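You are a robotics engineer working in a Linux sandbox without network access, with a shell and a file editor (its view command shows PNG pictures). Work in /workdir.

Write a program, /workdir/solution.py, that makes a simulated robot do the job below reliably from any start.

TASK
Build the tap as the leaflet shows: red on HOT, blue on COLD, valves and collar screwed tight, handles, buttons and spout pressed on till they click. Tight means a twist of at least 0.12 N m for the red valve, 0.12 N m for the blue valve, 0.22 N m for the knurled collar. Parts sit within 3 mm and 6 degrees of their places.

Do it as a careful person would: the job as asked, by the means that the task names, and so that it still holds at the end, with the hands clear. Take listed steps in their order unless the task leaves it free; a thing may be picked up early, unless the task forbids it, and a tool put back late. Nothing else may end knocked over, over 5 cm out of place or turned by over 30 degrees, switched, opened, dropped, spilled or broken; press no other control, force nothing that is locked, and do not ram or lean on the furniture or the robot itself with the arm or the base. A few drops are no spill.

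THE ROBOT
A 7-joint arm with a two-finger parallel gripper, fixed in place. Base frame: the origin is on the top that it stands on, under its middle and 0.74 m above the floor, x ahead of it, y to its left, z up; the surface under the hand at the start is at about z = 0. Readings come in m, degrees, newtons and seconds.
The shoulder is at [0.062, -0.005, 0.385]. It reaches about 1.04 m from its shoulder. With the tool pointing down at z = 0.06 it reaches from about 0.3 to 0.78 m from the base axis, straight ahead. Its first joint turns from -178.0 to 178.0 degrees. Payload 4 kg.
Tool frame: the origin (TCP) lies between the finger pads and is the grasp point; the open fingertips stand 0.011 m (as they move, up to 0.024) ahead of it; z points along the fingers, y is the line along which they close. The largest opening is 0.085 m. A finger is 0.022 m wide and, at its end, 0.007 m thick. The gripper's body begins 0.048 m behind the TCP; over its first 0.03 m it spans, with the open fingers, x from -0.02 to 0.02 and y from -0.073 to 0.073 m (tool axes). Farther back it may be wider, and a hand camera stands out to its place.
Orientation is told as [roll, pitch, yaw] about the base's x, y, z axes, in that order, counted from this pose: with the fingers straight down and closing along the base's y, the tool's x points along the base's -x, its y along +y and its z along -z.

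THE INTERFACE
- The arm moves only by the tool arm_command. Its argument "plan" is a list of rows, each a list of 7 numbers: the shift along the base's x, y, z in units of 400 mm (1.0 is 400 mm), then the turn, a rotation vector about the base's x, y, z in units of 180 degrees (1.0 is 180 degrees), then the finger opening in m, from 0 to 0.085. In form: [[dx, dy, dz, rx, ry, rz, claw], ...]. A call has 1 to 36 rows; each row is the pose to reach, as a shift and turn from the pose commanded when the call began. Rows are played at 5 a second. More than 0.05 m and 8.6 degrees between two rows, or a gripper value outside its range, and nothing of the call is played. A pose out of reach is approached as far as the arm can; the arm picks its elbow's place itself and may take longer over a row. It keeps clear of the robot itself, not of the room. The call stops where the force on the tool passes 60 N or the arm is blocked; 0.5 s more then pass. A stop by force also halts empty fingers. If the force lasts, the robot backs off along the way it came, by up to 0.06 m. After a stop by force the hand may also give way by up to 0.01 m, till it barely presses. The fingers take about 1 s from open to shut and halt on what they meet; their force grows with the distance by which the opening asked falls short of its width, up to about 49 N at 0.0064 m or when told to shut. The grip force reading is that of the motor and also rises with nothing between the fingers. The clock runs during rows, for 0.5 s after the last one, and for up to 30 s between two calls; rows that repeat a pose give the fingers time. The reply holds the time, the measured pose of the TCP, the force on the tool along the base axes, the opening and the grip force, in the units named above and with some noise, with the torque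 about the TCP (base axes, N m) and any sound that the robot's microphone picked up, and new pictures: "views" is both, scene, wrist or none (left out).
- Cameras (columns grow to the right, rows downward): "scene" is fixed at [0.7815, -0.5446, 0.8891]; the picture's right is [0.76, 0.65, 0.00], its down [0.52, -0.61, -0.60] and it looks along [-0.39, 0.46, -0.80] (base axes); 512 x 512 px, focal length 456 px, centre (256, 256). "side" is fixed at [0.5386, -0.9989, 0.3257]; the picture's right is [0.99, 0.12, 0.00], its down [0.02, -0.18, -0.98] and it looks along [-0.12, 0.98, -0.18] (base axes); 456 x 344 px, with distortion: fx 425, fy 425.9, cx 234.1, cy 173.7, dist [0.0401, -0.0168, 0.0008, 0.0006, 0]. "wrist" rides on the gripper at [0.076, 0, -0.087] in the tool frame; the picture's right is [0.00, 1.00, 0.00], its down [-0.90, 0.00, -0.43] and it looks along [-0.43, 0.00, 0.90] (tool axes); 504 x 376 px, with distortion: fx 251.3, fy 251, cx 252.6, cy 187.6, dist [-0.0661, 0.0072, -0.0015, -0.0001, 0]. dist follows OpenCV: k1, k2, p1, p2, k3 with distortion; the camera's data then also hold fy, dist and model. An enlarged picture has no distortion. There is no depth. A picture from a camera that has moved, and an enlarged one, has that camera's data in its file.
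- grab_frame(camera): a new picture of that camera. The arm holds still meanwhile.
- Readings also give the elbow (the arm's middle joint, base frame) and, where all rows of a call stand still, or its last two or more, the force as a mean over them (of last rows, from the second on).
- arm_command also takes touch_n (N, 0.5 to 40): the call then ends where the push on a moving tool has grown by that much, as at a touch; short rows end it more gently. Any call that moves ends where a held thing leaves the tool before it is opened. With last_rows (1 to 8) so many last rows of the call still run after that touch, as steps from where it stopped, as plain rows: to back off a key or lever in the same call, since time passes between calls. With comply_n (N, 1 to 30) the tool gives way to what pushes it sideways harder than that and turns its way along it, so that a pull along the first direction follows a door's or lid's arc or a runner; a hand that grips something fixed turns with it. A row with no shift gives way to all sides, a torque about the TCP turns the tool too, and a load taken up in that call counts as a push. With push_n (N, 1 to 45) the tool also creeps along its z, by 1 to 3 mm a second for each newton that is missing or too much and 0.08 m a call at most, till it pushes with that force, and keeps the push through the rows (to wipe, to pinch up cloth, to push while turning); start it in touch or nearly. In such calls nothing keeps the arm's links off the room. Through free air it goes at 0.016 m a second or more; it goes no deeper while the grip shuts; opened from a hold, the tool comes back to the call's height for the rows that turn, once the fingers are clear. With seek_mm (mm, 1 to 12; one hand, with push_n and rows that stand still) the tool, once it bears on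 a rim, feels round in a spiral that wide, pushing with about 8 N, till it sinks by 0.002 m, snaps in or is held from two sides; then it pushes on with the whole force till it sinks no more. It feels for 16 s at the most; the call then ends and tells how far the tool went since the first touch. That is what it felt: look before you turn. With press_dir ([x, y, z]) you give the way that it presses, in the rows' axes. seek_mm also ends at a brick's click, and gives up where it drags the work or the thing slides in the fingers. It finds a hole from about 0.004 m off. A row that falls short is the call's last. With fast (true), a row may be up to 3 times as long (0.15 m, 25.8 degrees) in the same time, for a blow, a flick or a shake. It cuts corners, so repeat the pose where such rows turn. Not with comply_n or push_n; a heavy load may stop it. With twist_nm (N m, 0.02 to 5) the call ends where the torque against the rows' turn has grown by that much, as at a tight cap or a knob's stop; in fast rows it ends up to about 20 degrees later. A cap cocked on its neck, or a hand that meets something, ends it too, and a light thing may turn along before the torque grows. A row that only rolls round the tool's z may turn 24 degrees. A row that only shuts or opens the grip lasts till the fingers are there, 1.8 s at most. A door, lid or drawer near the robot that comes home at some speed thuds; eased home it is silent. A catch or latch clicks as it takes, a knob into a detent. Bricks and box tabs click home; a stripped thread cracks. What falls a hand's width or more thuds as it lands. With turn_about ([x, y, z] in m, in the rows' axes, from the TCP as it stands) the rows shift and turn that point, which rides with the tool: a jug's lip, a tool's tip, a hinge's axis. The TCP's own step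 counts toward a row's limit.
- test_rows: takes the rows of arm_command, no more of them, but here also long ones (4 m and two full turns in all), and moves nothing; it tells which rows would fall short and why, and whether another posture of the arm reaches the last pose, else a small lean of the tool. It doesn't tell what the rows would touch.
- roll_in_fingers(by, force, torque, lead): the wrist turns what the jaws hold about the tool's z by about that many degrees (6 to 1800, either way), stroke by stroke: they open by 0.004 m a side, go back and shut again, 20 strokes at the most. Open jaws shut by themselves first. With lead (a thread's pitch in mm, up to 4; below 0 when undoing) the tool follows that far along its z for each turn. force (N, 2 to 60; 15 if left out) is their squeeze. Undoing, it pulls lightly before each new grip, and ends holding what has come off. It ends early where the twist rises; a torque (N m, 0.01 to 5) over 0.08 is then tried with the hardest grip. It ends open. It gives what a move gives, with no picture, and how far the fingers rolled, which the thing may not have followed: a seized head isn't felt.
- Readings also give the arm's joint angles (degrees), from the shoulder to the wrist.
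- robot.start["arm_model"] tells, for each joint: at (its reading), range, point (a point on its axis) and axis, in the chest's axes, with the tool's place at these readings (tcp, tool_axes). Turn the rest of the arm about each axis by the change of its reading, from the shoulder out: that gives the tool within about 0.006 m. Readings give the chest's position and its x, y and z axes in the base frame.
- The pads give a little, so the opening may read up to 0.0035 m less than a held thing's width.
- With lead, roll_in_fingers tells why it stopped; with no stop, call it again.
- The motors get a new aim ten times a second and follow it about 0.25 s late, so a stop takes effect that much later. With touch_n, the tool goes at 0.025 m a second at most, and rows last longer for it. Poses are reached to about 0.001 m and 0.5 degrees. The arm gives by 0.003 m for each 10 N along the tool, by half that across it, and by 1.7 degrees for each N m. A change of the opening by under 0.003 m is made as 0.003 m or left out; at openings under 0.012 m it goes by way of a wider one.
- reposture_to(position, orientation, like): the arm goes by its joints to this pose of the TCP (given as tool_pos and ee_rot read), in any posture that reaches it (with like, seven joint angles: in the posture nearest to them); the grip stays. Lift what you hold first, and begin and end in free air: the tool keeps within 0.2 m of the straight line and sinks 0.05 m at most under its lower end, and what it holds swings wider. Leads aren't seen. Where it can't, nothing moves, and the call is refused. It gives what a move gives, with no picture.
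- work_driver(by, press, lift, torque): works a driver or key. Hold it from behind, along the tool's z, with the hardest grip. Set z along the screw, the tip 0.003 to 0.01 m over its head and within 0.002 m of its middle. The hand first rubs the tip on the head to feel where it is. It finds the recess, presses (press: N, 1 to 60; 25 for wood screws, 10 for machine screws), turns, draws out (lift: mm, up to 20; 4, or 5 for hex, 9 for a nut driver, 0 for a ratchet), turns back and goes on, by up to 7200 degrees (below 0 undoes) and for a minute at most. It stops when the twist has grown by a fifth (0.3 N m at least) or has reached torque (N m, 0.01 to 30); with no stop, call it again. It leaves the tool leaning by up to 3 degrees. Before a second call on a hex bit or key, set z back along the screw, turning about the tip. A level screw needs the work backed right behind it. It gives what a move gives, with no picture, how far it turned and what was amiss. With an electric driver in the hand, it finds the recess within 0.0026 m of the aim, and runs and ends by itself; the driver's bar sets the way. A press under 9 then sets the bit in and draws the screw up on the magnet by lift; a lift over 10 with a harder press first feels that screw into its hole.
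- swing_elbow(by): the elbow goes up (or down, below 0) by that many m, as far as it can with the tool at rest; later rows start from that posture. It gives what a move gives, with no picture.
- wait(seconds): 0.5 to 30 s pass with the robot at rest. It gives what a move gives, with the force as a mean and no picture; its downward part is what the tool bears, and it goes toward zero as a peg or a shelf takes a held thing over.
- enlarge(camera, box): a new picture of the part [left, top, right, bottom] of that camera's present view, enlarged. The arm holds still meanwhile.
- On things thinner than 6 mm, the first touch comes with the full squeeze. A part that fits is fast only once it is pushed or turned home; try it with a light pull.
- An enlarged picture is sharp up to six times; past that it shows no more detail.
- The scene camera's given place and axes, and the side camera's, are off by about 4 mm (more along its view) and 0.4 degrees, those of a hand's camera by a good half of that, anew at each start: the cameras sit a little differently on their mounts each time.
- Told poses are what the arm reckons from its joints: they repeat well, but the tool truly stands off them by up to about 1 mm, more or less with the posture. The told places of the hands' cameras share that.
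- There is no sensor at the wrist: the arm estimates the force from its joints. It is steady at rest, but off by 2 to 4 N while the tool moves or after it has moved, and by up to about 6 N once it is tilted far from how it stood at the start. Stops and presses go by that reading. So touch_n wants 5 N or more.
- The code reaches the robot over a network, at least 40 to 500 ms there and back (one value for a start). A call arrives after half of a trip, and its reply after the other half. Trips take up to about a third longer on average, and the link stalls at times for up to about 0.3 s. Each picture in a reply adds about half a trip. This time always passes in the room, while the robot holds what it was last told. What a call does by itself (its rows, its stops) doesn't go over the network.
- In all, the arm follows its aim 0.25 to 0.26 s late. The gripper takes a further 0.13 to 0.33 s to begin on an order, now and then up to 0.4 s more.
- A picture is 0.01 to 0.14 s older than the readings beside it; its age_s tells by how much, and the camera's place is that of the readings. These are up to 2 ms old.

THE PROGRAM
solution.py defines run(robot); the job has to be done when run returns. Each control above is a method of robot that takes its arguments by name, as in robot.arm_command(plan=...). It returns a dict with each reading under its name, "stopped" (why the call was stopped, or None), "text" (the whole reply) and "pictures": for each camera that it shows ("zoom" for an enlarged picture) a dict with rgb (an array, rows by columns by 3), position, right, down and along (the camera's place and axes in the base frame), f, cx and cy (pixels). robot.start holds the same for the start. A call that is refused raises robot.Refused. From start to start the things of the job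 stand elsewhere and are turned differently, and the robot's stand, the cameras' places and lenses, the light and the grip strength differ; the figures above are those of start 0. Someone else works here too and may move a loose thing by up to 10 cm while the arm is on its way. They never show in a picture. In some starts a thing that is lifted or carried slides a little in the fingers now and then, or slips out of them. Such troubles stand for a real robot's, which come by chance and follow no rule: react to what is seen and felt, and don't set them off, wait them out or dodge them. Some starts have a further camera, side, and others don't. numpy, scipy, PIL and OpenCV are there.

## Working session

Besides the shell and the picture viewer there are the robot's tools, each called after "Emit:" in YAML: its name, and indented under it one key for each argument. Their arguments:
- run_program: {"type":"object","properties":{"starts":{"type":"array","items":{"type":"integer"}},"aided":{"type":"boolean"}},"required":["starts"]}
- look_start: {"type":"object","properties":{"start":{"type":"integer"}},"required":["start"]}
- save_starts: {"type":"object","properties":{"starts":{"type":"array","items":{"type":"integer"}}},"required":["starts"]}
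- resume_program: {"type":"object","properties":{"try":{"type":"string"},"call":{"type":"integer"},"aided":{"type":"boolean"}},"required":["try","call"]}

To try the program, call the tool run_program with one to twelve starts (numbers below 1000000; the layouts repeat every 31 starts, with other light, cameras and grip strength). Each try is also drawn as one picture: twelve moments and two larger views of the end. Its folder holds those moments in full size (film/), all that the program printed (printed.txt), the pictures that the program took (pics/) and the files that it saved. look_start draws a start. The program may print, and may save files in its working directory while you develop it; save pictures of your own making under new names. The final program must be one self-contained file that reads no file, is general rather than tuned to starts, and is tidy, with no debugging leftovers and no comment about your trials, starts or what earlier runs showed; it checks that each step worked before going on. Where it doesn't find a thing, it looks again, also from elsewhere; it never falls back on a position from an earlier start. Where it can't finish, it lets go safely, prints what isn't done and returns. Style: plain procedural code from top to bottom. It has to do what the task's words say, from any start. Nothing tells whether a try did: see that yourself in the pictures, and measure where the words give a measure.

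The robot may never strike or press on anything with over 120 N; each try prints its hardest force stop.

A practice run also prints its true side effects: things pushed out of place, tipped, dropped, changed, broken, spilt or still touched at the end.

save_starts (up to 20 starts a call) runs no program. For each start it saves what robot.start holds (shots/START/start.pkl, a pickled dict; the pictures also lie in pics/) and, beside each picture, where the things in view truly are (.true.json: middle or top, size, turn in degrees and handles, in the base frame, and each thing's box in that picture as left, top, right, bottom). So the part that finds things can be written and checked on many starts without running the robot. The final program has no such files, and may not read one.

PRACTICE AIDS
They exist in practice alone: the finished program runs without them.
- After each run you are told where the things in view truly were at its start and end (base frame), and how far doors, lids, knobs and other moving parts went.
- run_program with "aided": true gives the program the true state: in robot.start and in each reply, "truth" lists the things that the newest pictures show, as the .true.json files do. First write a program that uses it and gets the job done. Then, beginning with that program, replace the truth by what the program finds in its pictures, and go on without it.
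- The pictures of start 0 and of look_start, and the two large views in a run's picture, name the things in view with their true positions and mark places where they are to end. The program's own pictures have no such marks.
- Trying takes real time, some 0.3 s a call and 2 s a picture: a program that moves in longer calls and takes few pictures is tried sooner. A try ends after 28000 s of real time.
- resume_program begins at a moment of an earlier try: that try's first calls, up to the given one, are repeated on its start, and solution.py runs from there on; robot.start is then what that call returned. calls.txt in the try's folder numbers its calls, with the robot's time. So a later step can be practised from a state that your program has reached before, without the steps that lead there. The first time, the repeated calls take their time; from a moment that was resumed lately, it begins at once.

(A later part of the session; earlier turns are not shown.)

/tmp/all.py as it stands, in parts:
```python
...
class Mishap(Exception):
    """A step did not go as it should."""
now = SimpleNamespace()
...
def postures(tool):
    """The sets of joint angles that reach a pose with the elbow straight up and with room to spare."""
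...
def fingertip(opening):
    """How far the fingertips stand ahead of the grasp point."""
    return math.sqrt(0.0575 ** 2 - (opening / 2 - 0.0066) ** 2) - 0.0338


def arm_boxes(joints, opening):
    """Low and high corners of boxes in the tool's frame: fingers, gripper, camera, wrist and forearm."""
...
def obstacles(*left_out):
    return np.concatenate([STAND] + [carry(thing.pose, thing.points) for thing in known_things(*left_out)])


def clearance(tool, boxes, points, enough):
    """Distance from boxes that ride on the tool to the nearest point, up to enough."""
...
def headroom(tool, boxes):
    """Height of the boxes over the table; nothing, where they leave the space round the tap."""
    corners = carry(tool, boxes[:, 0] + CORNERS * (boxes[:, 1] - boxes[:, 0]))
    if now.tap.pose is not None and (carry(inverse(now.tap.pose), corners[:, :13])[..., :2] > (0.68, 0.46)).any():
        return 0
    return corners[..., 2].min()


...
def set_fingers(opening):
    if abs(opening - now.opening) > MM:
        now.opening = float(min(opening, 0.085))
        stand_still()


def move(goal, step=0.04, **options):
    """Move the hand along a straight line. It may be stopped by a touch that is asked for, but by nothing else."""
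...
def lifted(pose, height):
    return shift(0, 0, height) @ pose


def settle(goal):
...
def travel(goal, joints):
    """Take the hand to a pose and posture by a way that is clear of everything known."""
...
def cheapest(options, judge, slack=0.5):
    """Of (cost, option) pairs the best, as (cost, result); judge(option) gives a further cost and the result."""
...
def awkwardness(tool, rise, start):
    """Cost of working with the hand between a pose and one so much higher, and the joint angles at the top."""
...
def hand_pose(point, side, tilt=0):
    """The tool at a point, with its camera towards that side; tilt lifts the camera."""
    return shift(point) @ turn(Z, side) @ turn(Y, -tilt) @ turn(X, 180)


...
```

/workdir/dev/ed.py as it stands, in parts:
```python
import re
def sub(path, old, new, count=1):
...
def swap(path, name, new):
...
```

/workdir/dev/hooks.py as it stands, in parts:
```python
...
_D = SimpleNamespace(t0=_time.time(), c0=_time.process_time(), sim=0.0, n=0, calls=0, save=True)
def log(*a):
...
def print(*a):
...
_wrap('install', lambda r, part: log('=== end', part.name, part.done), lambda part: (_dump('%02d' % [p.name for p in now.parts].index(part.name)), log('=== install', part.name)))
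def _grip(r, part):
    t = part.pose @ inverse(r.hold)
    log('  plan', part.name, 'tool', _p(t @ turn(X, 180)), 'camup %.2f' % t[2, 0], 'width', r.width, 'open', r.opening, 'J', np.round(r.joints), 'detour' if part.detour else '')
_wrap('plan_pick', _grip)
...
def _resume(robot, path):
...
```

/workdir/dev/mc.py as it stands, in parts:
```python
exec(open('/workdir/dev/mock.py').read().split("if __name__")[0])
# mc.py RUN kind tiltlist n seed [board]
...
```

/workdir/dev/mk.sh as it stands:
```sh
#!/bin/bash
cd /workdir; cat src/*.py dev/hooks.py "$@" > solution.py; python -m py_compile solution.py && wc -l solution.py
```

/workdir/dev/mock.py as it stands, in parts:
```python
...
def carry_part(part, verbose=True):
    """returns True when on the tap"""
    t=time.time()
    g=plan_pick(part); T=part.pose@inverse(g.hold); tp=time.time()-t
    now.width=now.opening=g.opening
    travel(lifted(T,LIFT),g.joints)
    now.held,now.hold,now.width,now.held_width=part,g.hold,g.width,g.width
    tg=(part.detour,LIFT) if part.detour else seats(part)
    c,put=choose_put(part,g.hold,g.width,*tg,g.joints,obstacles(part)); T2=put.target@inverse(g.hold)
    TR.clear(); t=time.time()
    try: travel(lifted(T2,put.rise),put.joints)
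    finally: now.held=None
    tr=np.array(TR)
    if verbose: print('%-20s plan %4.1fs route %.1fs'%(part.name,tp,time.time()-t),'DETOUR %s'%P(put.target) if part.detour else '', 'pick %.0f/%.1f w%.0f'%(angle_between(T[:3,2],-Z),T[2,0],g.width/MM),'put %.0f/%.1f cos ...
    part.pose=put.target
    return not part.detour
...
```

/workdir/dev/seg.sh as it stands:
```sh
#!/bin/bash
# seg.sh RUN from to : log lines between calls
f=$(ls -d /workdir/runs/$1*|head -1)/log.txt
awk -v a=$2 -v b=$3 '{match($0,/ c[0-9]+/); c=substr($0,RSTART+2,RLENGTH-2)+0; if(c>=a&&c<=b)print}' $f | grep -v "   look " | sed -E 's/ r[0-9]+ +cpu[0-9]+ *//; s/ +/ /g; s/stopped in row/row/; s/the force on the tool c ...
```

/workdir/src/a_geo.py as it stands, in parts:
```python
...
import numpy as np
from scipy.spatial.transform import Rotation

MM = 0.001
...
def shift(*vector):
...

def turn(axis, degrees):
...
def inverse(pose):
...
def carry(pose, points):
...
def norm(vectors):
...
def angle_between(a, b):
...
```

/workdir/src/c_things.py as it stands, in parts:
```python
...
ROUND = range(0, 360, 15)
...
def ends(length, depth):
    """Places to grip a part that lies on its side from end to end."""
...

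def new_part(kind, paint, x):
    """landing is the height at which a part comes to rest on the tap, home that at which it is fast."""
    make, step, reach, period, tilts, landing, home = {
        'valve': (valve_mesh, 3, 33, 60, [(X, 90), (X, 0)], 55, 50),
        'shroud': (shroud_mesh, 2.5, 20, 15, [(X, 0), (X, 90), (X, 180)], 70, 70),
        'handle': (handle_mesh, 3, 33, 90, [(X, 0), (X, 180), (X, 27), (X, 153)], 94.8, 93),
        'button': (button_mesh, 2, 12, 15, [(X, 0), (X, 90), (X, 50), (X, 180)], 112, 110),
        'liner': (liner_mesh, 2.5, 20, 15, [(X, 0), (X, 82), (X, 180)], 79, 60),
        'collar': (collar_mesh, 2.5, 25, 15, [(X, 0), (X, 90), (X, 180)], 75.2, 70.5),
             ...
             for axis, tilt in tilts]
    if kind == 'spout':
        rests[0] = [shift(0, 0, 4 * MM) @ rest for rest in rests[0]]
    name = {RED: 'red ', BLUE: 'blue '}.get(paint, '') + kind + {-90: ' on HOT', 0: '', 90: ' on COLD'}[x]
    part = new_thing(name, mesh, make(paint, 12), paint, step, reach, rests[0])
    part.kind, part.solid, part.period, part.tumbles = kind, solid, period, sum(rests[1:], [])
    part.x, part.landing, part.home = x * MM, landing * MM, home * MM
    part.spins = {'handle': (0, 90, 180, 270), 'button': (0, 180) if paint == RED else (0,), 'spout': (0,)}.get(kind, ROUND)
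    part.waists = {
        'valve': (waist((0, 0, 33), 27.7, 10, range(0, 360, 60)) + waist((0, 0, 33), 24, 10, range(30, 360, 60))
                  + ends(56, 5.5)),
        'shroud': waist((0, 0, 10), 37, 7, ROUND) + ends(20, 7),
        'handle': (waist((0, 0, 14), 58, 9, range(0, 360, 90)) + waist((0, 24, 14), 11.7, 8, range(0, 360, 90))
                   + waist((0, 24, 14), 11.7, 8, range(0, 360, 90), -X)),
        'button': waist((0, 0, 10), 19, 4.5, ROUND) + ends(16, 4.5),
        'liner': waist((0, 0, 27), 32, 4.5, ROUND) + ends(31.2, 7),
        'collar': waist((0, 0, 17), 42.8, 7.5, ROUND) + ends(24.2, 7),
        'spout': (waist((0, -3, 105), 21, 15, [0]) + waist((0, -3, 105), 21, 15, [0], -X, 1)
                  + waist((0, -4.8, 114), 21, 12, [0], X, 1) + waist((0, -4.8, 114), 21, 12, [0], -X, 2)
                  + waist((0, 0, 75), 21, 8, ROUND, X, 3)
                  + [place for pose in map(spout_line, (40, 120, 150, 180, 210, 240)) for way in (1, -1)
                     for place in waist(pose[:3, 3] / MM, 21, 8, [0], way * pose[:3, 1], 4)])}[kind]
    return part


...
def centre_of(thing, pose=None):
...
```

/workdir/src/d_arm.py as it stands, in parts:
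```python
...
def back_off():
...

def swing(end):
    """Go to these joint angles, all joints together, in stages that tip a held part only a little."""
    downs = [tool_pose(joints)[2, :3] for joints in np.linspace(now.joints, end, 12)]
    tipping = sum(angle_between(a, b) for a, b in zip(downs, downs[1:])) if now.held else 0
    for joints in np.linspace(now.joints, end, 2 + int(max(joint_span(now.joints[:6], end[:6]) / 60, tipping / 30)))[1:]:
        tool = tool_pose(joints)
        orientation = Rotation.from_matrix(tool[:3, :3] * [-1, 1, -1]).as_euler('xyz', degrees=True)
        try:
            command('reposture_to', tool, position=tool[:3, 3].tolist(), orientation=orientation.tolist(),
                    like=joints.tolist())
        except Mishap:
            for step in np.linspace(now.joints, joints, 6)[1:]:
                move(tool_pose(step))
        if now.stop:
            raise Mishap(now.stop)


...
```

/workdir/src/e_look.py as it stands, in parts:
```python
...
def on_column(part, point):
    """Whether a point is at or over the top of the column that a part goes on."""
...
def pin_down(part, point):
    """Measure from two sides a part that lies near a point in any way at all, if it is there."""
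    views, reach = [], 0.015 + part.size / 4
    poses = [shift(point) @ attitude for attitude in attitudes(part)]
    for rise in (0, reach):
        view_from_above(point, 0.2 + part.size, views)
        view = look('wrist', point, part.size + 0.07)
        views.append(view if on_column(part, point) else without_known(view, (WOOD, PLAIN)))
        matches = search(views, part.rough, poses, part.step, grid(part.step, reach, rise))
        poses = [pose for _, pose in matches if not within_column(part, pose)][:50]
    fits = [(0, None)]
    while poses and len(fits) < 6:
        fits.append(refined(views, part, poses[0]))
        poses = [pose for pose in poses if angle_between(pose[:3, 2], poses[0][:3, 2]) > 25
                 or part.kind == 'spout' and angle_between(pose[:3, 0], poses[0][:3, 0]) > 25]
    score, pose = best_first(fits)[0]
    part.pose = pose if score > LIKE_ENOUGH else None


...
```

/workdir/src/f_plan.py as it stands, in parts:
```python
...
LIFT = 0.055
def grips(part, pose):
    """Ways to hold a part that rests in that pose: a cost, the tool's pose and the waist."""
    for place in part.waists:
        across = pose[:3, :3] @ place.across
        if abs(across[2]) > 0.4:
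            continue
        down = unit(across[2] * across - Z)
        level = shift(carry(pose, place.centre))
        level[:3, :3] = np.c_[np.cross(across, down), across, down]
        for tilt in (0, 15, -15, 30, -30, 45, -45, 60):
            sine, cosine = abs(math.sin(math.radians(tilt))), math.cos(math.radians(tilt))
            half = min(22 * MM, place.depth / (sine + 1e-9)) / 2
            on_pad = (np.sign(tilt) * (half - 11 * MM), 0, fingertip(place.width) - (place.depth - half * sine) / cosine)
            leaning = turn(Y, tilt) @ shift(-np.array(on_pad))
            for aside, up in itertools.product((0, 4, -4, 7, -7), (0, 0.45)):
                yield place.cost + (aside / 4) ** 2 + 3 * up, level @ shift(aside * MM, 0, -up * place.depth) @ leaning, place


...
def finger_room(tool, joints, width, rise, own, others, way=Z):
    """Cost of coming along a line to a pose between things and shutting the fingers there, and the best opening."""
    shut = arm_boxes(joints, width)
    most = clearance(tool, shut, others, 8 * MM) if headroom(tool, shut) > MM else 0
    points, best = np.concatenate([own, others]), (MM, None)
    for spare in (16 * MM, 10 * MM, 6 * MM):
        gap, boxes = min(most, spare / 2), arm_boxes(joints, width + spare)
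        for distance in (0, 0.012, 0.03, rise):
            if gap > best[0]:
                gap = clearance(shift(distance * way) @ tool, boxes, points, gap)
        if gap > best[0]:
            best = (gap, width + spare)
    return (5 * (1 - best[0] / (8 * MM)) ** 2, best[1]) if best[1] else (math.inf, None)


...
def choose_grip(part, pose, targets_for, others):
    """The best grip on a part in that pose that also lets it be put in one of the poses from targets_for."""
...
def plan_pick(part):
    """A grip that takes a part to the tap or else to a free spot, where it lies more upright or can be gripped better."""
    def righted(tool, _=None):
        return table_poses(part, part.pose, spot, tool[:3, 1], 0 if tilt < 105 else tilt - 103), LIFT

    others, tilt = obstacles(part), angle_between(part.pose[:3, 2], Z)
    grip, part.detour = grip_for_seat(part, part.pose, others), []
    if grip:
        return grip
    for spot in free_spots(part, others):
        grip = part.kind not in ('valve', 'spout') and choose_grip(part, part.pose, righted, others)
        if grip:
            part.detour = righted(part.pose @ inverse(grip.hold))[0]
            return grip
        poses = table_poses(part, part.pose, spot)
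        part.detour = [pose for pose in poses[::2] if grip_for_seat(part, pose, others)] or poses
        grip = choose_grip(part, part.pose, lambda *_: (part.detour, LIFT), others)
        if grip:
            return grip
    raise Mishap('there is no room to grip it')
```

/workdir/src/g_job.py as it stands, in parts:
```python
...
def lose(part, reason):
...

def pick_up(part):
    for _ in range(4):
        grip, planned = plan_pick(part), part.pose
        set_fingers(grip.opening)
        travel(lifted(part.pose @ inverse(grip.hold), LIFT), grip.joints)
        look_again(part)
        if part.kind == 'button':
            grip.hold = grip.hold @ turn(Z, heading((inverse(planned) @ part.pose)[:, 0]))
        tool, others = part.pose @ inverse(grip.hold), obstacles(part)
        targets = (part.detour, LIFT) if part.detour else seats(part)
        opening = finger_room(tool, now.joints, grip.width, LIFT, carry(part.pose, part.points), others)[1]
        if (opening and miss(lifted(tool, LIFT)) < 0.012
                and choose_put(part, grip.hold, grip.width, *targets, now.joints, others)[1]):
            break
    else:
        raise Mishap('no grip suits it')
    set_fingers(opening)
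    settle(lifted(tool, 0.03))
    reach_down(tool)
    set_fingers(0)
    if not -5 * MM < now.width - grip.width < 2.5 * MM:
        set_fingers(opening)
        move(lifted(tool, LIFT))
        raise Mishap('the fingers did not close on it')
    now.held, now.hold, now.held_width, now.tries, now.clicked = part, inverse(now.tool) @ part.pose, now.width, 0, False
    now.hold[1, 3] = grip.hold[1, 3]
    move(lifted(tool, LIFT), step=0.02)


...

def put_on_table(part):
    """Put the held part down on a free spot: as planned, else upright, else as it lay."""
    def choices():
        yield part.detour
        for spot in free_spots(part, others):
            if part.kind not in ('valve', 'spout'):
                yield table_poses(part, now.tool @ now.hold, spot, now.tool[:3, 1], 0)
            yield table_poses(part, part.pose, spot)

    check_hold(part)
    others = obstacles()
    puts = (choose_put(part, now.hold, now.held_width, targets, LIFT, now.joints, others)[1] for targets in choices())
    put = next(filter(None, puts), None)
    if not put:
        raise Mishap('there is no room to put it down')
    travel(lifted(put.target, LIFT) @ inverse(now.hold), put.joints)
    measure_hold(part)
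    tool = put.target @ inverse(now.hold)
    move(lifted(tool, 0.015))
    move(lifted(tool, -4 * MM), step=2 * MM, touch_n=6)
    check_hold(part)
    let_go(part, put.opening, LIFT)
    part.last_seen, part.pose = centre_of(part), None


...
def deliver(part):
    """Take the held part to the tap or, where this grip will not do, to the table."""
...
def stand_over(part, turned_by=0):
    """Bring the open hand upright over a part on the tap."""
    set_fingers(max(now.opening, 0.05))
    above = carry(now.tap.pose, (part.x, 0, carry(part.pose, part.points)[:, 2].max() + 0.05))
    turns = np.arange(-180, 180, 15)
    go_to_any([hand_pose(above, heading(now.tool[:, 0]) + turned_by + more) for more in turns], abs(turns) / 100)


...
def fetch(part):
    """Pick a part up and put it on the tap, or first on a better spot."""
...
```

View /workdir/runs/027_start4/film.png

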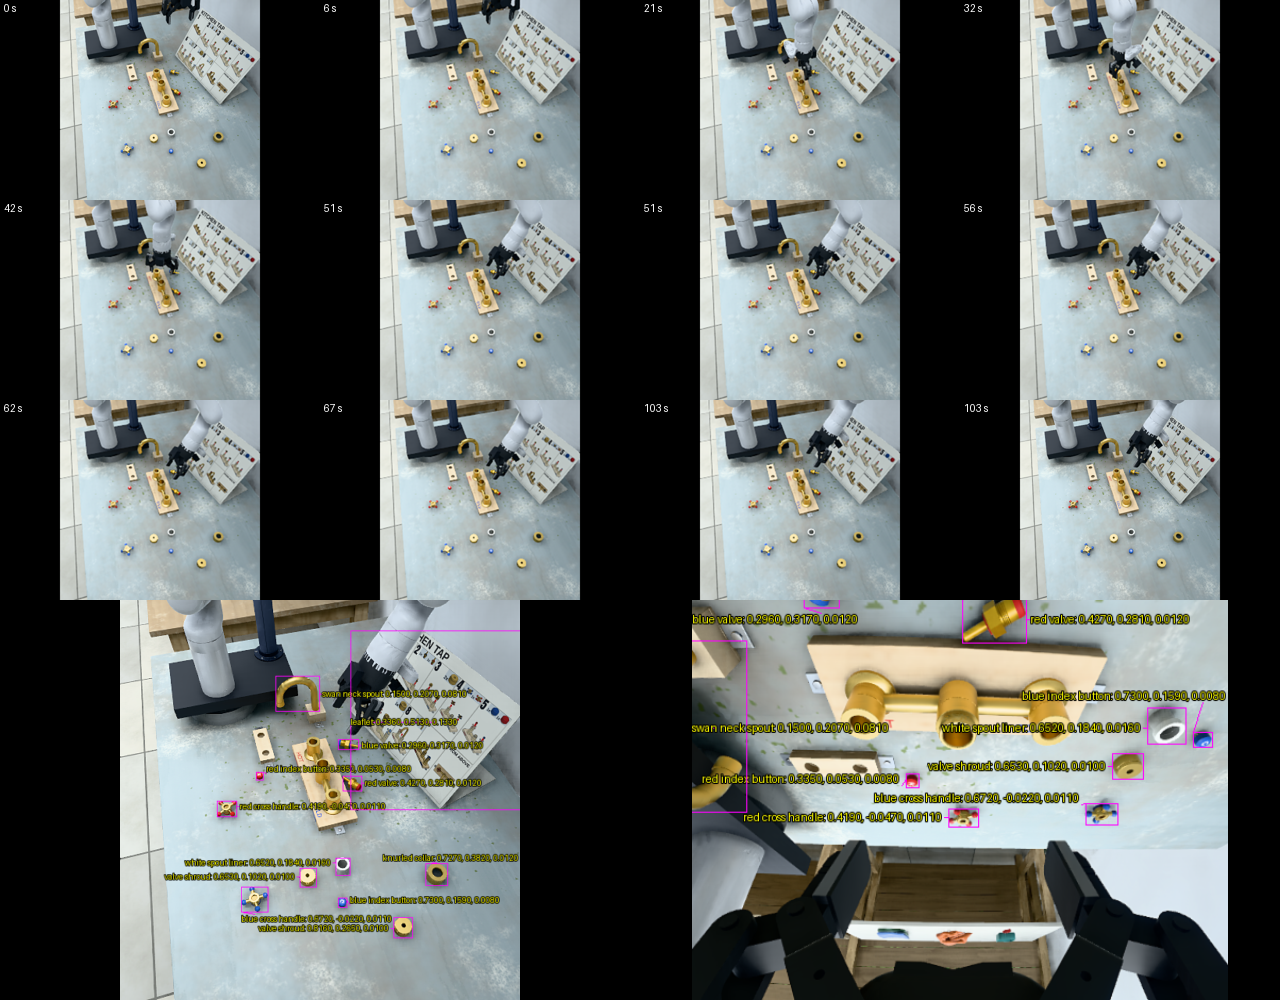

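```bash
cd /workdir && dev/seg.sh 027_start5 46 68 210; for f in /tmp/mc_*; do echo $f $(grep -c '^--' $f) fails $(grep -c FAIL $f); grep -B3 FAIL $f | grep -E "^--|FAIL" | grep -B1 FAIL | grep -v '^--$' | paste - - ; done
```

```text
[ 55 c46 ] fit #30 c46 edges 0.71 moved [ 0.2 -0.4 0.7] [0.1 0.9 0.3]
[ 55 c46 ] like wrist collar 0.71 (14.8 131.4 0.6 | yaw 138.0 tilt 0.9)
[ 55 c46 ] find_in wrist missing: []
[ 55 c46 ] KNOWN tap (array([0.5012, 0.0633, 0.0411]), -134.7, '(0.0 0.0 0.0 | yaw 0.0 tilt 0.0)')
[ 55 c46 ] KNOWN leaflet (array([ 0.7202, -0.166 , 0.1297]), -130.4, '(9.2 317.0 -1.3 | yaw 4.3 tilt 0.1)')
[ 55 c46 ] KNOWN rack (array([0.5325, 0.2711, 0.0071]), 45.3, '(-169.9 -123.7 -1.1 | yaw -180.0 tilt 0.4)')
[ 55 c46 ] KNOWN holder (array([0.7123, 0.2024, 0.016 ]), -135.0, '(-247.3 52.4 -0.1 | yaw -0.3 tilt 0.0)')
[ 55 c46 ] KNOWN red valve on HOT (array([ 0.3718, -0.0418, 0.012 ]), 15.6, '(151.8 -42.5 12.0 | yaw 150.3 tilt 89.9)')
[ 55 c46 ] KNOWN blue valve on COLD (array([0.5312, 0.3292, 0.0119]), 111.0, '(-184.7 -177.1 11.8 | yaw -114.4 tilt 90.3)')
[ 55 c46 ] KNOWN shroud on HOT (array([ 0.166 , -0.2539, 0.0099]), 2.5, '(461.3 -15.5 0.0 | yaw 137.2 tilt 0.5)')
[ 55 c46 ] KNOWN shroud on COLD (array([ 0.408 , -0.2627, 0.01 ]), -3.4, '(297.4 162.9 0.1 | yaw 131.3 tilt 0.3)')
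[ 55 c46 ] KNOWN red handle on HOT (array([ 0.3445, -0.1501, 0.011 ]), 51.5, '(261.9 38.6 0.1 | yaw -173.8 tilt 0.3)')
[ 55 c46 ] KNOWN blue handle on COLD (array([0.2874, 0.1226, 0.0108]), 11.2, '(108.1 -193.7 -0.3 | yaw 145.8 tilt 0.1)')
[ 55 c46 ] KNOWN red button on HOT (array([0.4108, 0.1019, 0.0079]), 6.1, '(36.1 -91.5 -0.2 | yaw 140.7 tilt 0.1)')
[ 55 c46 ] KNOWN blue button on COLD (array([0.346, 0.077, 0.008]), -5.9, '(99.3 -120.0 -0.1 | yaw 128.7 tilt 0.1)')
[ 55 c46 ] KNOWN liner (array([0.6498, 0.1196, 0.0153]), -0.2, '(-144.4 66.4 -0.4 | yaw 134.5 tilt 1.0)')
[ 55 c46 ] KNOWN collar (array([ 0.5844, -0.0395, 0.0128]), 3.3, '(14.8 131.4 0.6 | yaw 138.0 tilt 0.9)')
[ 55 c46 ] KNOWN spout (array([0.6749, 0.2416, 0.078 ]), -135.0, '(-247.3 52.4 3.8 | yaw -0.3 tilt 2.8)')
[ 55 c46 ] === install red valve on HOT
[ 55 c46 ] plan red valve on HOT tool (174.4 -2.8 30.7 | yaw 60.1 tilt 45.0) camup -0.71 width 0.0277 open 0.0337 J [-36. 59. 0. 102. -30. 61. -14.] 
[ 57 c47 ] . arm_c 1 (-69.4 197.5 292.5 | yaw 132.4 tilt 0.2) w34.0 F [ 0.3 1.6 -1.7] J [-2 50 1 51 0 80 0] 
[ 57 c47 ] route 2
[ 61 c48 ] . repos 0 (173.5 -3.3 85.8 | yaw 60.0 tilt 45.2) w34.0 F [ 2.6 -0.3 0.1] J [-36 59 0 102 -31 61 -13] 
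[ 61 c49 ] . arm_c 1 (174.6 -2.9 85.8 | yaw 60.1 tilt 45.1) w34.0 F [2. 0.5 0.8] J [-36 59 0 102 -31 61 -13] 
[ 61 c49 ] TRUE red valve [164.3 -19.3 12. ] yaw 151 tilt 90
[ 61 c50 ] fit #31 c50 edges 0.81 moved [-0.2 -1. 0.7] [-0.2 -0.4 0.2]
[ 61 c50 ] like wrist red valve on HOT 0.81 (151.6 -43.0 12.5 | yaw 150.5 tilt 89.6)
[ 62 c51 ] . arm_c 1 (174.3 -3.4 61.1 | yaw 60.7 tilt 44.7) w34.0 F [2.5 0.3 0.8] J [-36 62 0 102 -31 58 -12] 
[ 64 c52 ] . arm_c 6 (174.3 -3.8 31.2 | yaw 60.6 tilt 44.6) w34.0 F [ 2.4 -1. 0.7] J [-36 66 0 100 -32 56 -10] {'touch_n': 12} 
[ 66 c53 ] . arm_c 1 (174.6 -1.8 34.2 | yaw 60.7 tilt 44.6) w8.0 F [ 2.9 -1.5 5.4] J [-36 66 0 100 -32 56 -10] 
[ 68 c54 ] . arm_c 1 (174.7 -1.8 34.3 | yaw 60.6 tilt 44.5) w33.6 F [ 2.7 0.2 -1.3] J [-36 66 0 100 -32 56 -10] 
[ 69 c55 ] . arm_c 2 (173.2 -5.5 84.2 | yaw 60.6 tilt 44.8) w33.6 F [ 1.6 0.5 -1.4] J [-35 59 0 103 -31 60 -13] 
[ 69 c55 ] PRINT red valve on HOT: the fingers did not close on it
[ 69 c55 ] plan red valve on HOT tool (174.2 -3.3 31.5 | yaw 60.7 tilt 45.0) camup -0.71 width 0.0277 open 0.0337 J [-36. 59. 0. 102. -30. 61. -13.] 
[ 70 c56 ] . arm_c 1 (174.2 -2.7 86.3 | yaw 60.7 tilt 44.8) w33.6 F [ 2.2 0.8 -1.1] J [-35 59 0 102 -30 61 -13] 
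[ 70 c56 ] TRUE red valve [161.4 -23.5 12. ] yaw 150 tilt 90
[ 70 c57 ] fit #32 c57 edges 0.83 moved [ 0.2 0.1 -0.1] [-0. -0.1 -0.5]
[ 70 c57 ] like wrist red valve on HOT 0.83 (148.7 -47.4 12.4 | yaw 150.0 tilt 89.5)
[ 70 c57 ] plan red valve on HOT tool (173.1 -5.3 31.4 | yaw 60.2 tilt 45.0) camup -0.71 width 0.0277 open 0.0337 J [-36. 59. 0. 103. -31. 60. -13.] 
[ 71 c58 ] . arm_c 1 (173.5 -5.2 86.1 | yaw 60.7 tilt 44.8) w33.6 F [2.5 0.8 0. ] J [-36 59 0 103 -31 60 -12] 
[ 71 c59 ] fit #33 c59 edges 0.82 moved [-0. 0.1 0.1] [-0. 0.1 0. ]
[ 71 c59 ] like wrist red valve on HOT 0.82 (148.6 -47.5 12.6 | yaw 150.0 tilt 89.5)
[ 72 c60 ] . arm_c 1 (173.3 -5.3 61.6 | yaw 60.6 tilt 44.9) w33.6 F [1.4 2.4 0.8] J [-36 62 0 102 -32 58 -11] 
[ 74 c61 ] . arm_c 7 (172.9 -5.4 31.6 | yaw 60.6 tilt 44.8) w33.6 F [2.2 1.8 0.5] J [-36 66 0 100 -32 56 -10] {'touch_n': 12} 
[ 76 c62 ] . arm_c 1 (173.9 -3.9 33.5 | yaw 60.7 tilt 44.8) w8.0 F [ 2.2 -0.7 5. ] J [-36 66 0 100 -32 56 -10] 
[ 78 c63 ] . arm_c 1 (174.0 -4.0 33.5 | yaw 60.7 tilt 44.8) w33.6 F [ 2.4 2.4 -0.8] J [-36 66 0 100 -32 56 -10] 
[ 79 c64 ] . arm_c 2 (172.6 -6.7 85.9 | yaw 60.3 tilt 44.8) w33.6 F [ 3. -0.3 -0.5] J [-36 59 0 103 -31 60 -13] 
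[ 79 c64 ] PRINT red valve on HOT: the fingers did not close on it
[ 79 c64 ] plan red valve on HOT tool (173.0 -5.4 31.6 | yaw 60.1 tilt 45.0) camup -0.71 width 0.0277 open 0.0337 J [-36. 59. 0. 103. -31. 60. -13.] 
[ 80 c65 ] . arm_c 1 (172.6 -6.1 85.5 | yaw 60.3 tilt 45.0) w33.6 F [ 2.7 0.1 -0.5] J [-36 59 0 103 -31 60 -13] 
[ 80 c65 ] TRUE red valve [160.7 -27. 12. ] yaw 150 tilt 90
[ 80 c66 ] fit #34 c66 edges 0.81 moved [ 0.1 -0.1 -0.1] [ 0. -0.2 0.4]
[ 80 c66 ] like wrist red valve on HOT 0.81 (148.0 -50.3 12.5 | yaw 150.3 tilt 89.5)
[ 80 c66 ] plan red valve on HOT tool (167.9 -29.5 26.8 | yaw 150.3 tilt 0.5) camup -0.00 width 0.056 open 0.07200000000000001 J [ -6. 41. 0. 134. 5. 5. 17.] detour
[ 92 c67 ] . arm_c 1 (172.6 -6.1 85.6 | yaw 60.3 tilt 45.0) w72.8 F [ 2.8 0.1 -0.4] J [-36 59 0 103 -31 60 -13] 
[ 92 c67 ] route 2
[ 93 c68 ] . arm_c 1 (172.4 -6.6 125.7 | yaw 60.3 tilt 44.8) w72.8 F [ 2.2 1.1 -0.1] J [-35 53 1 104 -30 64 -15] 
[ 93 c68 ] route 2
/tmp/mc_button_board.txt 12 fails 2
-- button 0 [-19.  26.]	FAIL there is no room to grip it
-- button 0 [-1. -1.]	FAIL there is no room to grip it
/tmp/mc_button_table.txt 18 fails 1
-- button 90 [-192.   21.]	FAIL there is no room to grip it
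/tmp/mc_collar_board.txt 12 fails 0
/tmp/mc_collar_table.txt 18 fails 0
/tmp/mc_handle_board.txt 12 fails 0
/tmp/mc_handle_table.txt 18 fails 1
-- handle 27 [-288.  -64.]	FAIL there is no room to grip it
/tmp/mc_liner_board.txt 12 fails 1
-- liner 180 [63. 41.]	FAIL there is no clear way for the arm
/tmp/mc_liner_table.txt 18 fails 0
/tmp/mc_shroud_board.txt 12 fails 0
/tmp/mc_shroud_table.txt 18 fails 1
-- shroud 0 [-282.    6.]	FAIL there is no room to grip it
/tmp/mc_valve_board.txt 8 fails 0
/tmp/mc_valve_table.txt 12 fails 1
-- valve 90 [-249. -178.]	FAIL there is no room to grip it
```

```bash
cd /workdir && mkdir -p old/src_027 && cp src/*.py old/src_027/ && cat > /tmp/e.py <<'EOF'
exec(open('/workdir/dev/ed.py').read())
swap('c_things.py','waist','''
def waist(centre, width, depth, turns, across=X, cost=0, span=(0, 0)):
    """Places to grip, repeated round a part's axis.

    depth is how far the pads reach below the centre; span tells from where to where along the axis they can bear.
    """
    bearing = centre + Z * np.linspace(*span, 6)[:, None]
    return [SimpleNamespace(centre=carry(pose, centre) * MM, bearing=carry(pose, bearing) * MM, across=carry(pose, across),
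                            width=width * MM, depth=depth * MM, cost=cost) for pose in (turn(Z, degrees) for degrees in turns)]
''')
s=open('/workdir/src/c_things.py').read()
a=s.index("    part.waists = {"); b=s.index("    return part\n",a)
s=s[:a]+"    part.waists = waists_of(kind)\n"+s[b:]
s=s.replace('''def new_part(kind''','''def waists_of(kind):
    if kind == 'valve':
        return (waist((0, 0, 33), 27.7, 10, range(0, 360, 60), span=(-13, -3)) + ends(56, 5.5)
                + waist((0, 0, 33), 24, 10, range(30, 360, 60), span=(-13, -3))
                + waist((0, 0, 45), 7.8, 9, range(0, 360, 30), cost=3, span=(-10, 10))
                + waist((0, 0, 7), 18.8, 9, range(0, 360, 30), cost=3, span=(-5, 10)))
    if kind == 'handle':
        return (waist((0, 0, 14), 58, 9, range(0, 360, 90)) + waist((0, 24, 14), 11.7, 8, range(0, 360, 90))
                + waist((0, 24, 14), 11.7, 8, range(0, 360, 90), -X))
    if kind == 'spout':
        along = [place for pose in map(spout_line, (40, 120, 150, 180, 210, 240)) for way in (1, -1)
                 for place in waist(pose[:3, 3] / MM, 22, 8, [0], way * pose[:3, 1], 4)]
        return (waist((0, -3, 105), 21, 15, [0]) + waist((0, -3, 105), 21, 15, [0], -X, 1)
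                + waist((0, -4.8, 114), 21, 12, [0], X, 1) + waist((0, -4.8, 114), 21, 12, [0], -X, 2)
                + waist((0, 0, 75), 21, 8, ROUND, cost=3, span=(-10, 10)) + along)
    height, width, depth, span, length = {'shroud': (10, 37, 7, (-10, 4), 20), 'button': (10, 19, 4.5, (-4.5, 3.5), 16),
                                          'liner': (27, 32, 4.5, (-4, 4), 31.2), 'collar': (17, 42.8, 7.5, (-17, 6), 24.2)}[kind]
    return waist((0, 0, height), width, depth, ROUND, span=span) + ends(length, 4.5 if kind == 'button' else 7)


def new_part(kind''')
open('/workdir/src/c_things.py','w').write(s)
sub('f_plan.py','''                yield place.cost + (aside / 4) ** 2 + 3 * up, level @ shift(aside * MM, 0, -up * place.depth) @ leaning, place
''','''                tool = level @ shift(aside * MM, 0, -up * place.depth) @ leaning
                x, _, z = carry(inverse(tool) @ pose, place.bearing).T
                if np.minimum(11 * MM - abs(x), fingertip(place.width) - z).max() > 2.5 * MM:
                    yield place.cost + (aside / 4) ** 2 + 3 * up, tool, place
''')
sub('f_plan.py','''    most = clearance(tool, shut, others, 8 * MM) if headroom(tool, shut) > MM else 0
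    points, best''','''    if headroom(tool, shut) < MM or clearance(tool, arm_boxes(joints, width + 3 * MM), own, MM) == 0:
        return math.inf, None
    most, points, best''')
sub('f_plan.py',"most, points, best = np.concatenate([own, others]), (MM, None)","most, points, best = clearance(tool, shut, others, 8 * MM), np.concatenate([own, others]), (MM, None)")
sub('f_plan.py','''    if grip:
        return grip
    for spot in free_spots''','''    if grip or not choose_grip(part, part.pose, lambda *_: ([part.pose], LIFT), others):
        return grip
    for spot in free_spots''')
sub('f_plan.py','''            return grip
    raise Mishap('there is no room to grip it')''','''            return grip
    return None


def plan_drag(part):
    """Where to set the shut fingertips on a part, in which posture, and how to draw it to where it has more room."""
    def judge(option):
        tool, joints, slide = option
        way = [lifted(tool, height) for height in (-3 * MM, 0.02, LIFT)] + [shift(share * slide) @ tool for share in (0.5, 1)]
        gap = min(clearance(pose, arm_boxes(joints, 0), others, 8 * MM) for pose in way)
        return 5 * (1 - gap / (8 * MM)) ** 2 if gap > MM and postures(way[-1]) else math.inf, option

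    own, others = carry(part.pose, part.points), obstacles(part)
    top, tree, slides = own[own[:, 2] > own[:, 2].max() - 2 * MM].mean(0), KDTree(others), []
    for slide in (carry(turn(Z, degrees), 0.05 * X) for degrees in ROUND):
        rooms = [tree.query(own[::4] + share * slide)[0].min() for share in (0, 0.1, 0.2, 0.4, 0.7, 1)]
        if min(rooms) > min(rooms[0] - MM, 5 * MM):
            slides.append((10 * norm(top + slide - now.tap.pose[:3, 3]) - 300 * min(rooms[-1], 0.04), slide))
    options = []
    for side, tilt in itertools.product(ROUND, (0, 20, -20, 40, -40)):
        tool = hand_pose(top, side, tilt) @ shift(np.sign(tilt) * 11 * MM, 0, -fingertip(0))
        cost, joints = awkwardness(tool, LIFT, now.joints)
        options += [(cost + more, (tool, joints, slide)) for more, slide in slides]
    return cheapest(options, judge)[1]''')
sub('a_geo.py','from scipy.spatial.transform import Rotation','from scipy.spatial import KDTree\nfrom scipy.spatial.transform import Rotation')
sub('g_job.py','''def pick_up(part):
    for _ in range(4):
        grip, planned = plan_pick(part), part.pose
''','''def drag_clear(part):
    """Draw a part that has no room for the fingers away from what stands round it."""
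    tool, joints, slide = plan_drag(part) or (None, None, None)
    if tool is None:
        lose(part, 'there is no room to grip it')
    set_fingers(0)
    travel(lifted(tool, LIFT), joints)
    settle(lifted(tool, 0.01))
    move(lifted(tool, -6 * MM), step=2 * MM, touch_n=6)
    move(shift(slide) @ now.aim, step=3 * MM, push_n=8, press_dir=[0, 0, -1])
    move(lifted(now.tool, LIFT), step=0.02)
    pin_down(part, centre_of(part) + slide)


def pick_up(part):
    for _ in range(4):
        grip, planned = plan_pick(part), part.pose
        if not grip:
            return drag_clear(part)
''')
sub('g_job.py','''        pick_up(part)
    deliver(part)''','''        pick_up(part)
    if now.held:
        deliver(part)''')
sub('g_job.py','''        put_on_table(part)
        set_fingers(0.085)
        pin_down(part, part.last_seen)''','''        put_on_table(part)
        pin_down(part, part.last_seen)''')
sub('e_look.py','''    views, reach = [], 0.015 + part.size / 4
''','''    part.pose, part.last_seen, views, reach = None, point, [], 0.015 + part.size / 4
    set_fingers(0.085)
''')
EOF
python /tmp/e.py; python - <<'EOF'
s=open('/workdir/dev/mock.py').read()
s=s.replace("    g=plan_pick(part); T=","""    g=plan_pick(part)
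    if not g:
        d=plan_drag(part)
        if not d: raise Mishap('no drag')
        now.width=now.opening=0; travel(lifted(d[0],LIFT),d[1])
        print('%-20s plan %4.1fs DRAG'%(part.name,time.time()-t),'%.0f/%.1f'%(angle_between(d[0][:3,2],-Z),d[0][2,0]),np.round(inverse(now.tap.pose)[:3,:3]@d[2]/MM)); part.pose=shift(d[2])@part.pose; return False
    T=""")
open('/workdir/dev/mock.py','w').write(s)
s=open('/workdir/dev/hooks.py').read()
s=s.replace("def _grip(r, part):\n","def _grip(r, part):\n    if not r: return log('  plan', part.name, 'NO GRIP')\n")
open('/workdir/dev/hooks.py','w').write(s)
EOF
(timeout 550 python dev/mock.py 027_start4 027_start0 > /tmp/m1.txt 2>&1 &  timeout 550 python dev/mock.py 027_start5 026 > /tmp/m2.txt 2>&1; wait); cat /tmp/m1.txt /tmp/m2.txt | cut -c1-170
```

```text
== 027_start4
red valve on HOT     plan 11.2s route 0.0s DETOUR (98.4 165.4 11.8 | yaw -56.6 tilt 90.2) pick 0/0.0 w19 put 0/0.0 cost 0.2 top 82 end 82 len 0
red valve on HOT     plan  0.7s route 9.1s  pick 30/0.5 w28 put 60/-0.9 cost 4.7 top 165 end 141 len 368
blue valve on COLD   plan  0.8s route 11.4s  pick 30/-0.5 w28 put 60/0.9 cost 5.1 top 181 end 141 len 867
shroud on HOT        plan  1.1s route 0.2s  pick 15/0.3 w37 put 15/0.3 cost 2.2 top 164 end 164 len 545
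shroud on COLD       plan  0.8s route 0.2s  pick 15/0.3 w37 put 15/0.3 cost 1.4 top 164 end 164 len 199
red handle on HOT    plan  0.1s route 0.1s  pick 15/-0.3 w58 put 15/-0.3 cost 0.6 top 163 end 163 len 303
blue handle on COLD  plan  0.1s route 0.1s  pick 0/-0.0 w58 put 0/0.0 cost 0.3 top 161 end 161 len 315
red button on HOT    plan  0.3s route 0.2s  pick 15/-0.3 w19 put 15/-0.3 cost 1.8 top 177 end 177 len 164
blue button on COLD  plan  0.4s route 0.1s  pick 15/0.3 w19 put 15/0.3 cost 2.3 top 177 end 177 len 268
liner                plan  0.3s route 2.5s  pick 1/0.0 w32 put 0/0.0 cost 0.4 top 183 end 158 len 475
collar               plan  0.3s route 2.5s  pick 15/0.3 w43 put 15/0.3 cost 1.4 top 195 end 155 len 410
spout                plan  0.4s route 1.2s  pick 15/-0.3 w21 put 18/-0.3 cost 0.6 top 255 end 241 len 457
== 027_start0
red valve on HOT     plan 13.1s route 2.2s DETOUR (176.7 -241.6 13.1 | yaw -72.7 tilt 91.1) pick 1/-0.0 w56 put 1/-0.0 cost 0.4 top 102 end 81 len 451
red valve on HOT     plan  0.8s route 1.2s  pick 30/0.5 w28 put 61/-0.9 cost 4.9 top 144 end 140 len 556
blue valve on COLD   plan 11.6s route 6.3s DETOUR (124.9 -262.4 12.4 | yaw 116.3 tilt 89.9) pick 0/-0.0 w28 put 0/-0.0 cost 0.7 top 167 end 80 len 836
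blue valve on COLD   plan  0.6s route 0.7s  pick 30/-0.5 w28 put 60/0.9 cost 5.0 top 181 end 141 len 312
shroud on HOT        plan  0.3s route 0.2s  pick 15/0.3 w37 put 15/0.3 cost 1.3 top 163 end 163 len 164
shroud on COLD       plan  0.4s route 0.2s  pick 15/-0.3 w37 put 15/-0.3 cost 1.6 top 163 end 163 len 303
red handle on HOT    plan  0.1s route 0.2s  pick 0/-0.0 w58 put 0/0.0 cost 0.7 top 160 end 160 len 370
blue handle on COLD  plan  0.1s route 0.2s  pick 0/0.0 w58 put 0/0.0 cost 0.2 top 160 end 160 len 162
red button on HOT    plan  0.5s route 0.2s  pick 15/-0.3 w19 put 15/-0.3 cost 2.2 top 176 end 176 len 95
blue button on COLD  plan  0.4s route 0.2s  pick 0/-0.0 w19 put 0/-0.0 cost 2.8 top 174 end 174 len 105
liner                plan  0.2s route 0.2s  pick 15/-0.3 w32 put 15/-0.3 cost 0.4 top 159 end 159 len 224
collar               plan  0.4s route 2.9s  pick 0/0.0 w43 put 0/0.0 cost 0.7 top 192 end 152 len 291
spout                plan  0.4s route 0.7s  pick 0/-0.0 w21 put 3/-0.1 cost 0.4 top 257 end 238 len 301
== 027_start5
red valve on HOT     plan  1.2s route 16.7s  pick 30/-0.5 w8 put 60/0.9 cost 4.8 top 173 end 157 len 532
blue valve on COLD   plan 12.5s route 0.0s DETOUR (-124.5 -236.6 12.0 | yaw -114.4 tilt 90.3) pick 0/-0.0 w56 put 0/-0.0 cost 0.2 top 81 end 81 len 0
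blue valve on COLD   plan  0.7s route 22.1s  pick 30/-0.5 w28 put 60/0.9 cost 5.3 top 182 end 141 len 897
shroud on HOT        plan  0.5s route 0.1s  pick 15/-0.3 w37 put 15/-0.3 cost 1.8 top 164 end 164 len 630
shroud on COLD       plan  1.3s route 0.1s  pick 15/-0.3 w37 put 15/-0.3 cost 1.5 top 164 end 164 len 282
red handle on HOT    plan  0.1s route 0.2s  pick 15/-0.3 w58 put 15/-0.3 cost 0.5 top 162 end 162 len 373
blue handle on COLD  plan  0.1s route 0.2s  pick 15/-0.3 w58 put 15/-0.3 cost 0.5 top 162 end 162 len 207
red button on HOT    plan  0.5s route 0.2s  pick 15/-0.3 w19 put 15/-0.3 cost 2.0 top 176 end 176 len 156
blue button on COLD  plan  0.4s route 0.2s  pick 15/-0.3 w19 put 15/-0.3 cost 2.2 top 176 end 176 len 126
liner                plan  0.3s route 2.0s  pick 1/0.0 w32 put 0/-0.0 cost 0.3 top 197 end 157 len 201
collar               plan  0.4s route 0.2s  pick 0/-0.0 w43 put 1/0.0 cost 0.7 top 153 end 153 len 138
spout                plan  0.5s route 3.0s  pick 1/0.0 w21 put 3/-0.0 cost 0.6 top 278 end 238 len 322
== 026
red valve on HOT     plan  0.9s route 5.5s  pick 30/0.5 w28 put 60/-0.9 cost 4.8 top 180 end 140 len 369
blue valve on COLD   plan 11.7s route 0.0s DETOUR (101.2 -160.0 12.7 | yaw -110.9 tilt 90.2) pick 15/-0.3 w28 put 15/-0.3 cost 0.4 top 82 end 82 len 0
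blue valve on COLD   plan  1.0s route 5.2s  pick 30/0.5 w28 put 60/-0.9 cost 4.9 top 161 end 140 len 440
shroud on HOT        plan  1.8s route 0.2s  pick 15/-0.3 w37 put 15/-0.3 cost 1.8 top 163 end 163 len 349
shroud on COLD       plan  1.2s route 0.2s  pick 15/-0.3 w37 put 14/-0.2 cost 1.4 top 163 end 163 len 299
red handle on HOT    plan  0.1s route 0.2s  pick 0/0.0 w58 put 0/-0.0 cost 0.9 top 159 end 159 len 438
blue handle on COLD  plan  0.1s route 0.2s  pick 15/0.3 w58 put 15/0.3 cost 1.0 top 162 end 162 len 309
red button on HOT    plan  0.5s route 0.3s  pick 15/0.3 w19 put 15/0.3 cost 2.4 top 175 end 175 len 550
blue button on COLD  plan  0.5s route 0.2s  pick 15/0.3 w19 put 15/0.3 cost 1.8 top 176 end 176 len 208
liner                plan  0.4s route 0.4s  pick 15/-0.3 w32 put 15/-0.3 cost 0.4 top 182 end 159 len 77
collar               plan  0.4s route 2.2s  pick 15/0.3 w43 put 15/0.3 cost 1.4 top 194 end 154 len 417
spout                plan  0.4s route 1.2s  pick 15/-0.3 w21 put 12/-0.2 cost 0.8 top 240 end 240 len 449
```

```bash
cd /workdir && cat > /tmp/e.py <<'EOF'
exec(open('/workdir/dev/ed.py').read())
sub('d_arm.py','''def swing(end):''','''def spread_fingers(opening):
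    """Set the empty fingers, at a distance from whatever they would meet."""
    if clearance(now.tool, arm_boxes(now.joints, opening), obstacles(), 3 * MM) < 3 * MM and opening > now.opening:
        back_off()
    set_fingers(opening)


def swing(end):''')
sub('e_look.py','''part.size / 4
    set_fingers(0.085)''','''part.size / 4
    spread_fingers(0.085)''')
sub('g_job.py','''        set_fingers(grip.opening)
        travel(''','''        spread_fingers(grip.opening)
        travel(''')
sub('g_job.py','''    set_fingers(max(now.opening, 0.05))''','''    spread_fingers(max(now.opening, 0.05))''')
sub('g_job.py','''                set_fingers(0.085)
                find_again''','''                spread_fingers(0.085)
                find_again''')
EOF
python /tmp/e.py; ls runs/027_start4/*.pkl; tail -4 runs/027_start4/calls.txt; cat > /tmp/r.py <<'EOF'
def run(robot):
    _resume(robot, glob.glob('/workdir/runs/027_start4/state_00*')[0]); _D.calls = 42
    part = now.parts[0]; _D.part = part; part.waists = [w for w in part.waists if w.cost < 3]
    for _ in range(3):
        try:
            fetch(part)
        except Mishap as e: print(e)
        if now.parts[0].pose is None or on_column(part, centre_of(part)): break
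import glob
EOF
dev/mk.sh /tmp/r.py
```

```text
runs/027_start4/state_00_c42.pkl
runs/027_start4/state_end_c43.pkl
40 69.8 s enlarge
41 70.7 s enlarge
42 71.6 s enlarge
43 103.2 s arm_command
1836 solution.py
```

Emit:
resume_program:
  try: "027_start4"
  call: 42
  aided: true

```text
start 4: the program ran to its end; ended at 204 s after 56 calls; force stops 0; side effects: none; picture: runs/028_start4/film.png
truly, at the start (base frame, m): valve shroud middle [0.816, 0.265, 0.01], turned 31.0 degrees; valve shroud middle [0.653, 0.102, 0.01], turned -90.0 degrees; white spout liner middle [0.652, 0.184, 0.016], turned 130.0 degrees; red valve middle [0.427, 0.281, 0.012], turned -57.0 degrees; red cross handle middle [0.419, -0.047, 0.011], turned 30.0 degrees; red index button middle [0.335, 0.053, 0.008], turned 81.0 degrees; blue valve middle [0.296, 0.317, 0.012], turned 145.0 degrees; blue cross handle middle [0.672, -0.022, 0.011], turned 94.0 degrees; blue index button middle [0.73, 0.159, 0.008], turned -39.0 degrees; knurled collar middle [0.727, 0.382, 0.012], turned 113.0 degrees; swan neck spout middle [0.15, 0.207, 0.081], turned 0.0 degrees; leaflet middle [0.336, 0.513, 0.133], turned 15.0 degrees
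truly, at the end (base frame, m): valve shroud middle [0.816, 0.265, 0.01], turned 31.0 degrees; valve shroud middle [0.653, 0.102, 0.01], turned -90.0 degrees; white spout liner middle [0.652, 0.184, 0.016], turned 130.0 degrees; red valve middle [0.31, 0.21, 0.083], turned -119.0 degrees; red cross handle middle [0.419, -0.047, 0.011], turned 30.0 degrees; red index button middle [0.335, 0.053, 0.008], turned 81.0 degrees; blue valve middle [0.296, 0.317, 0.012], turned 145.0 degrees; blue cross handle middle [0.672, -0.022, 0.011], turned 94.0 degrees; blue index button middle [0.73, 0.159, 0.008], turned -39.0 degrees; knurled collar middle [0.727, 0.382, 0.012], turned 113.0 degrees; swan neck spout middle [0.15, 0.207, 0.081], turned 0.0 degrees; leaflet middle [0.336, 0.513, 0.133], turned 15.0 degrees
```

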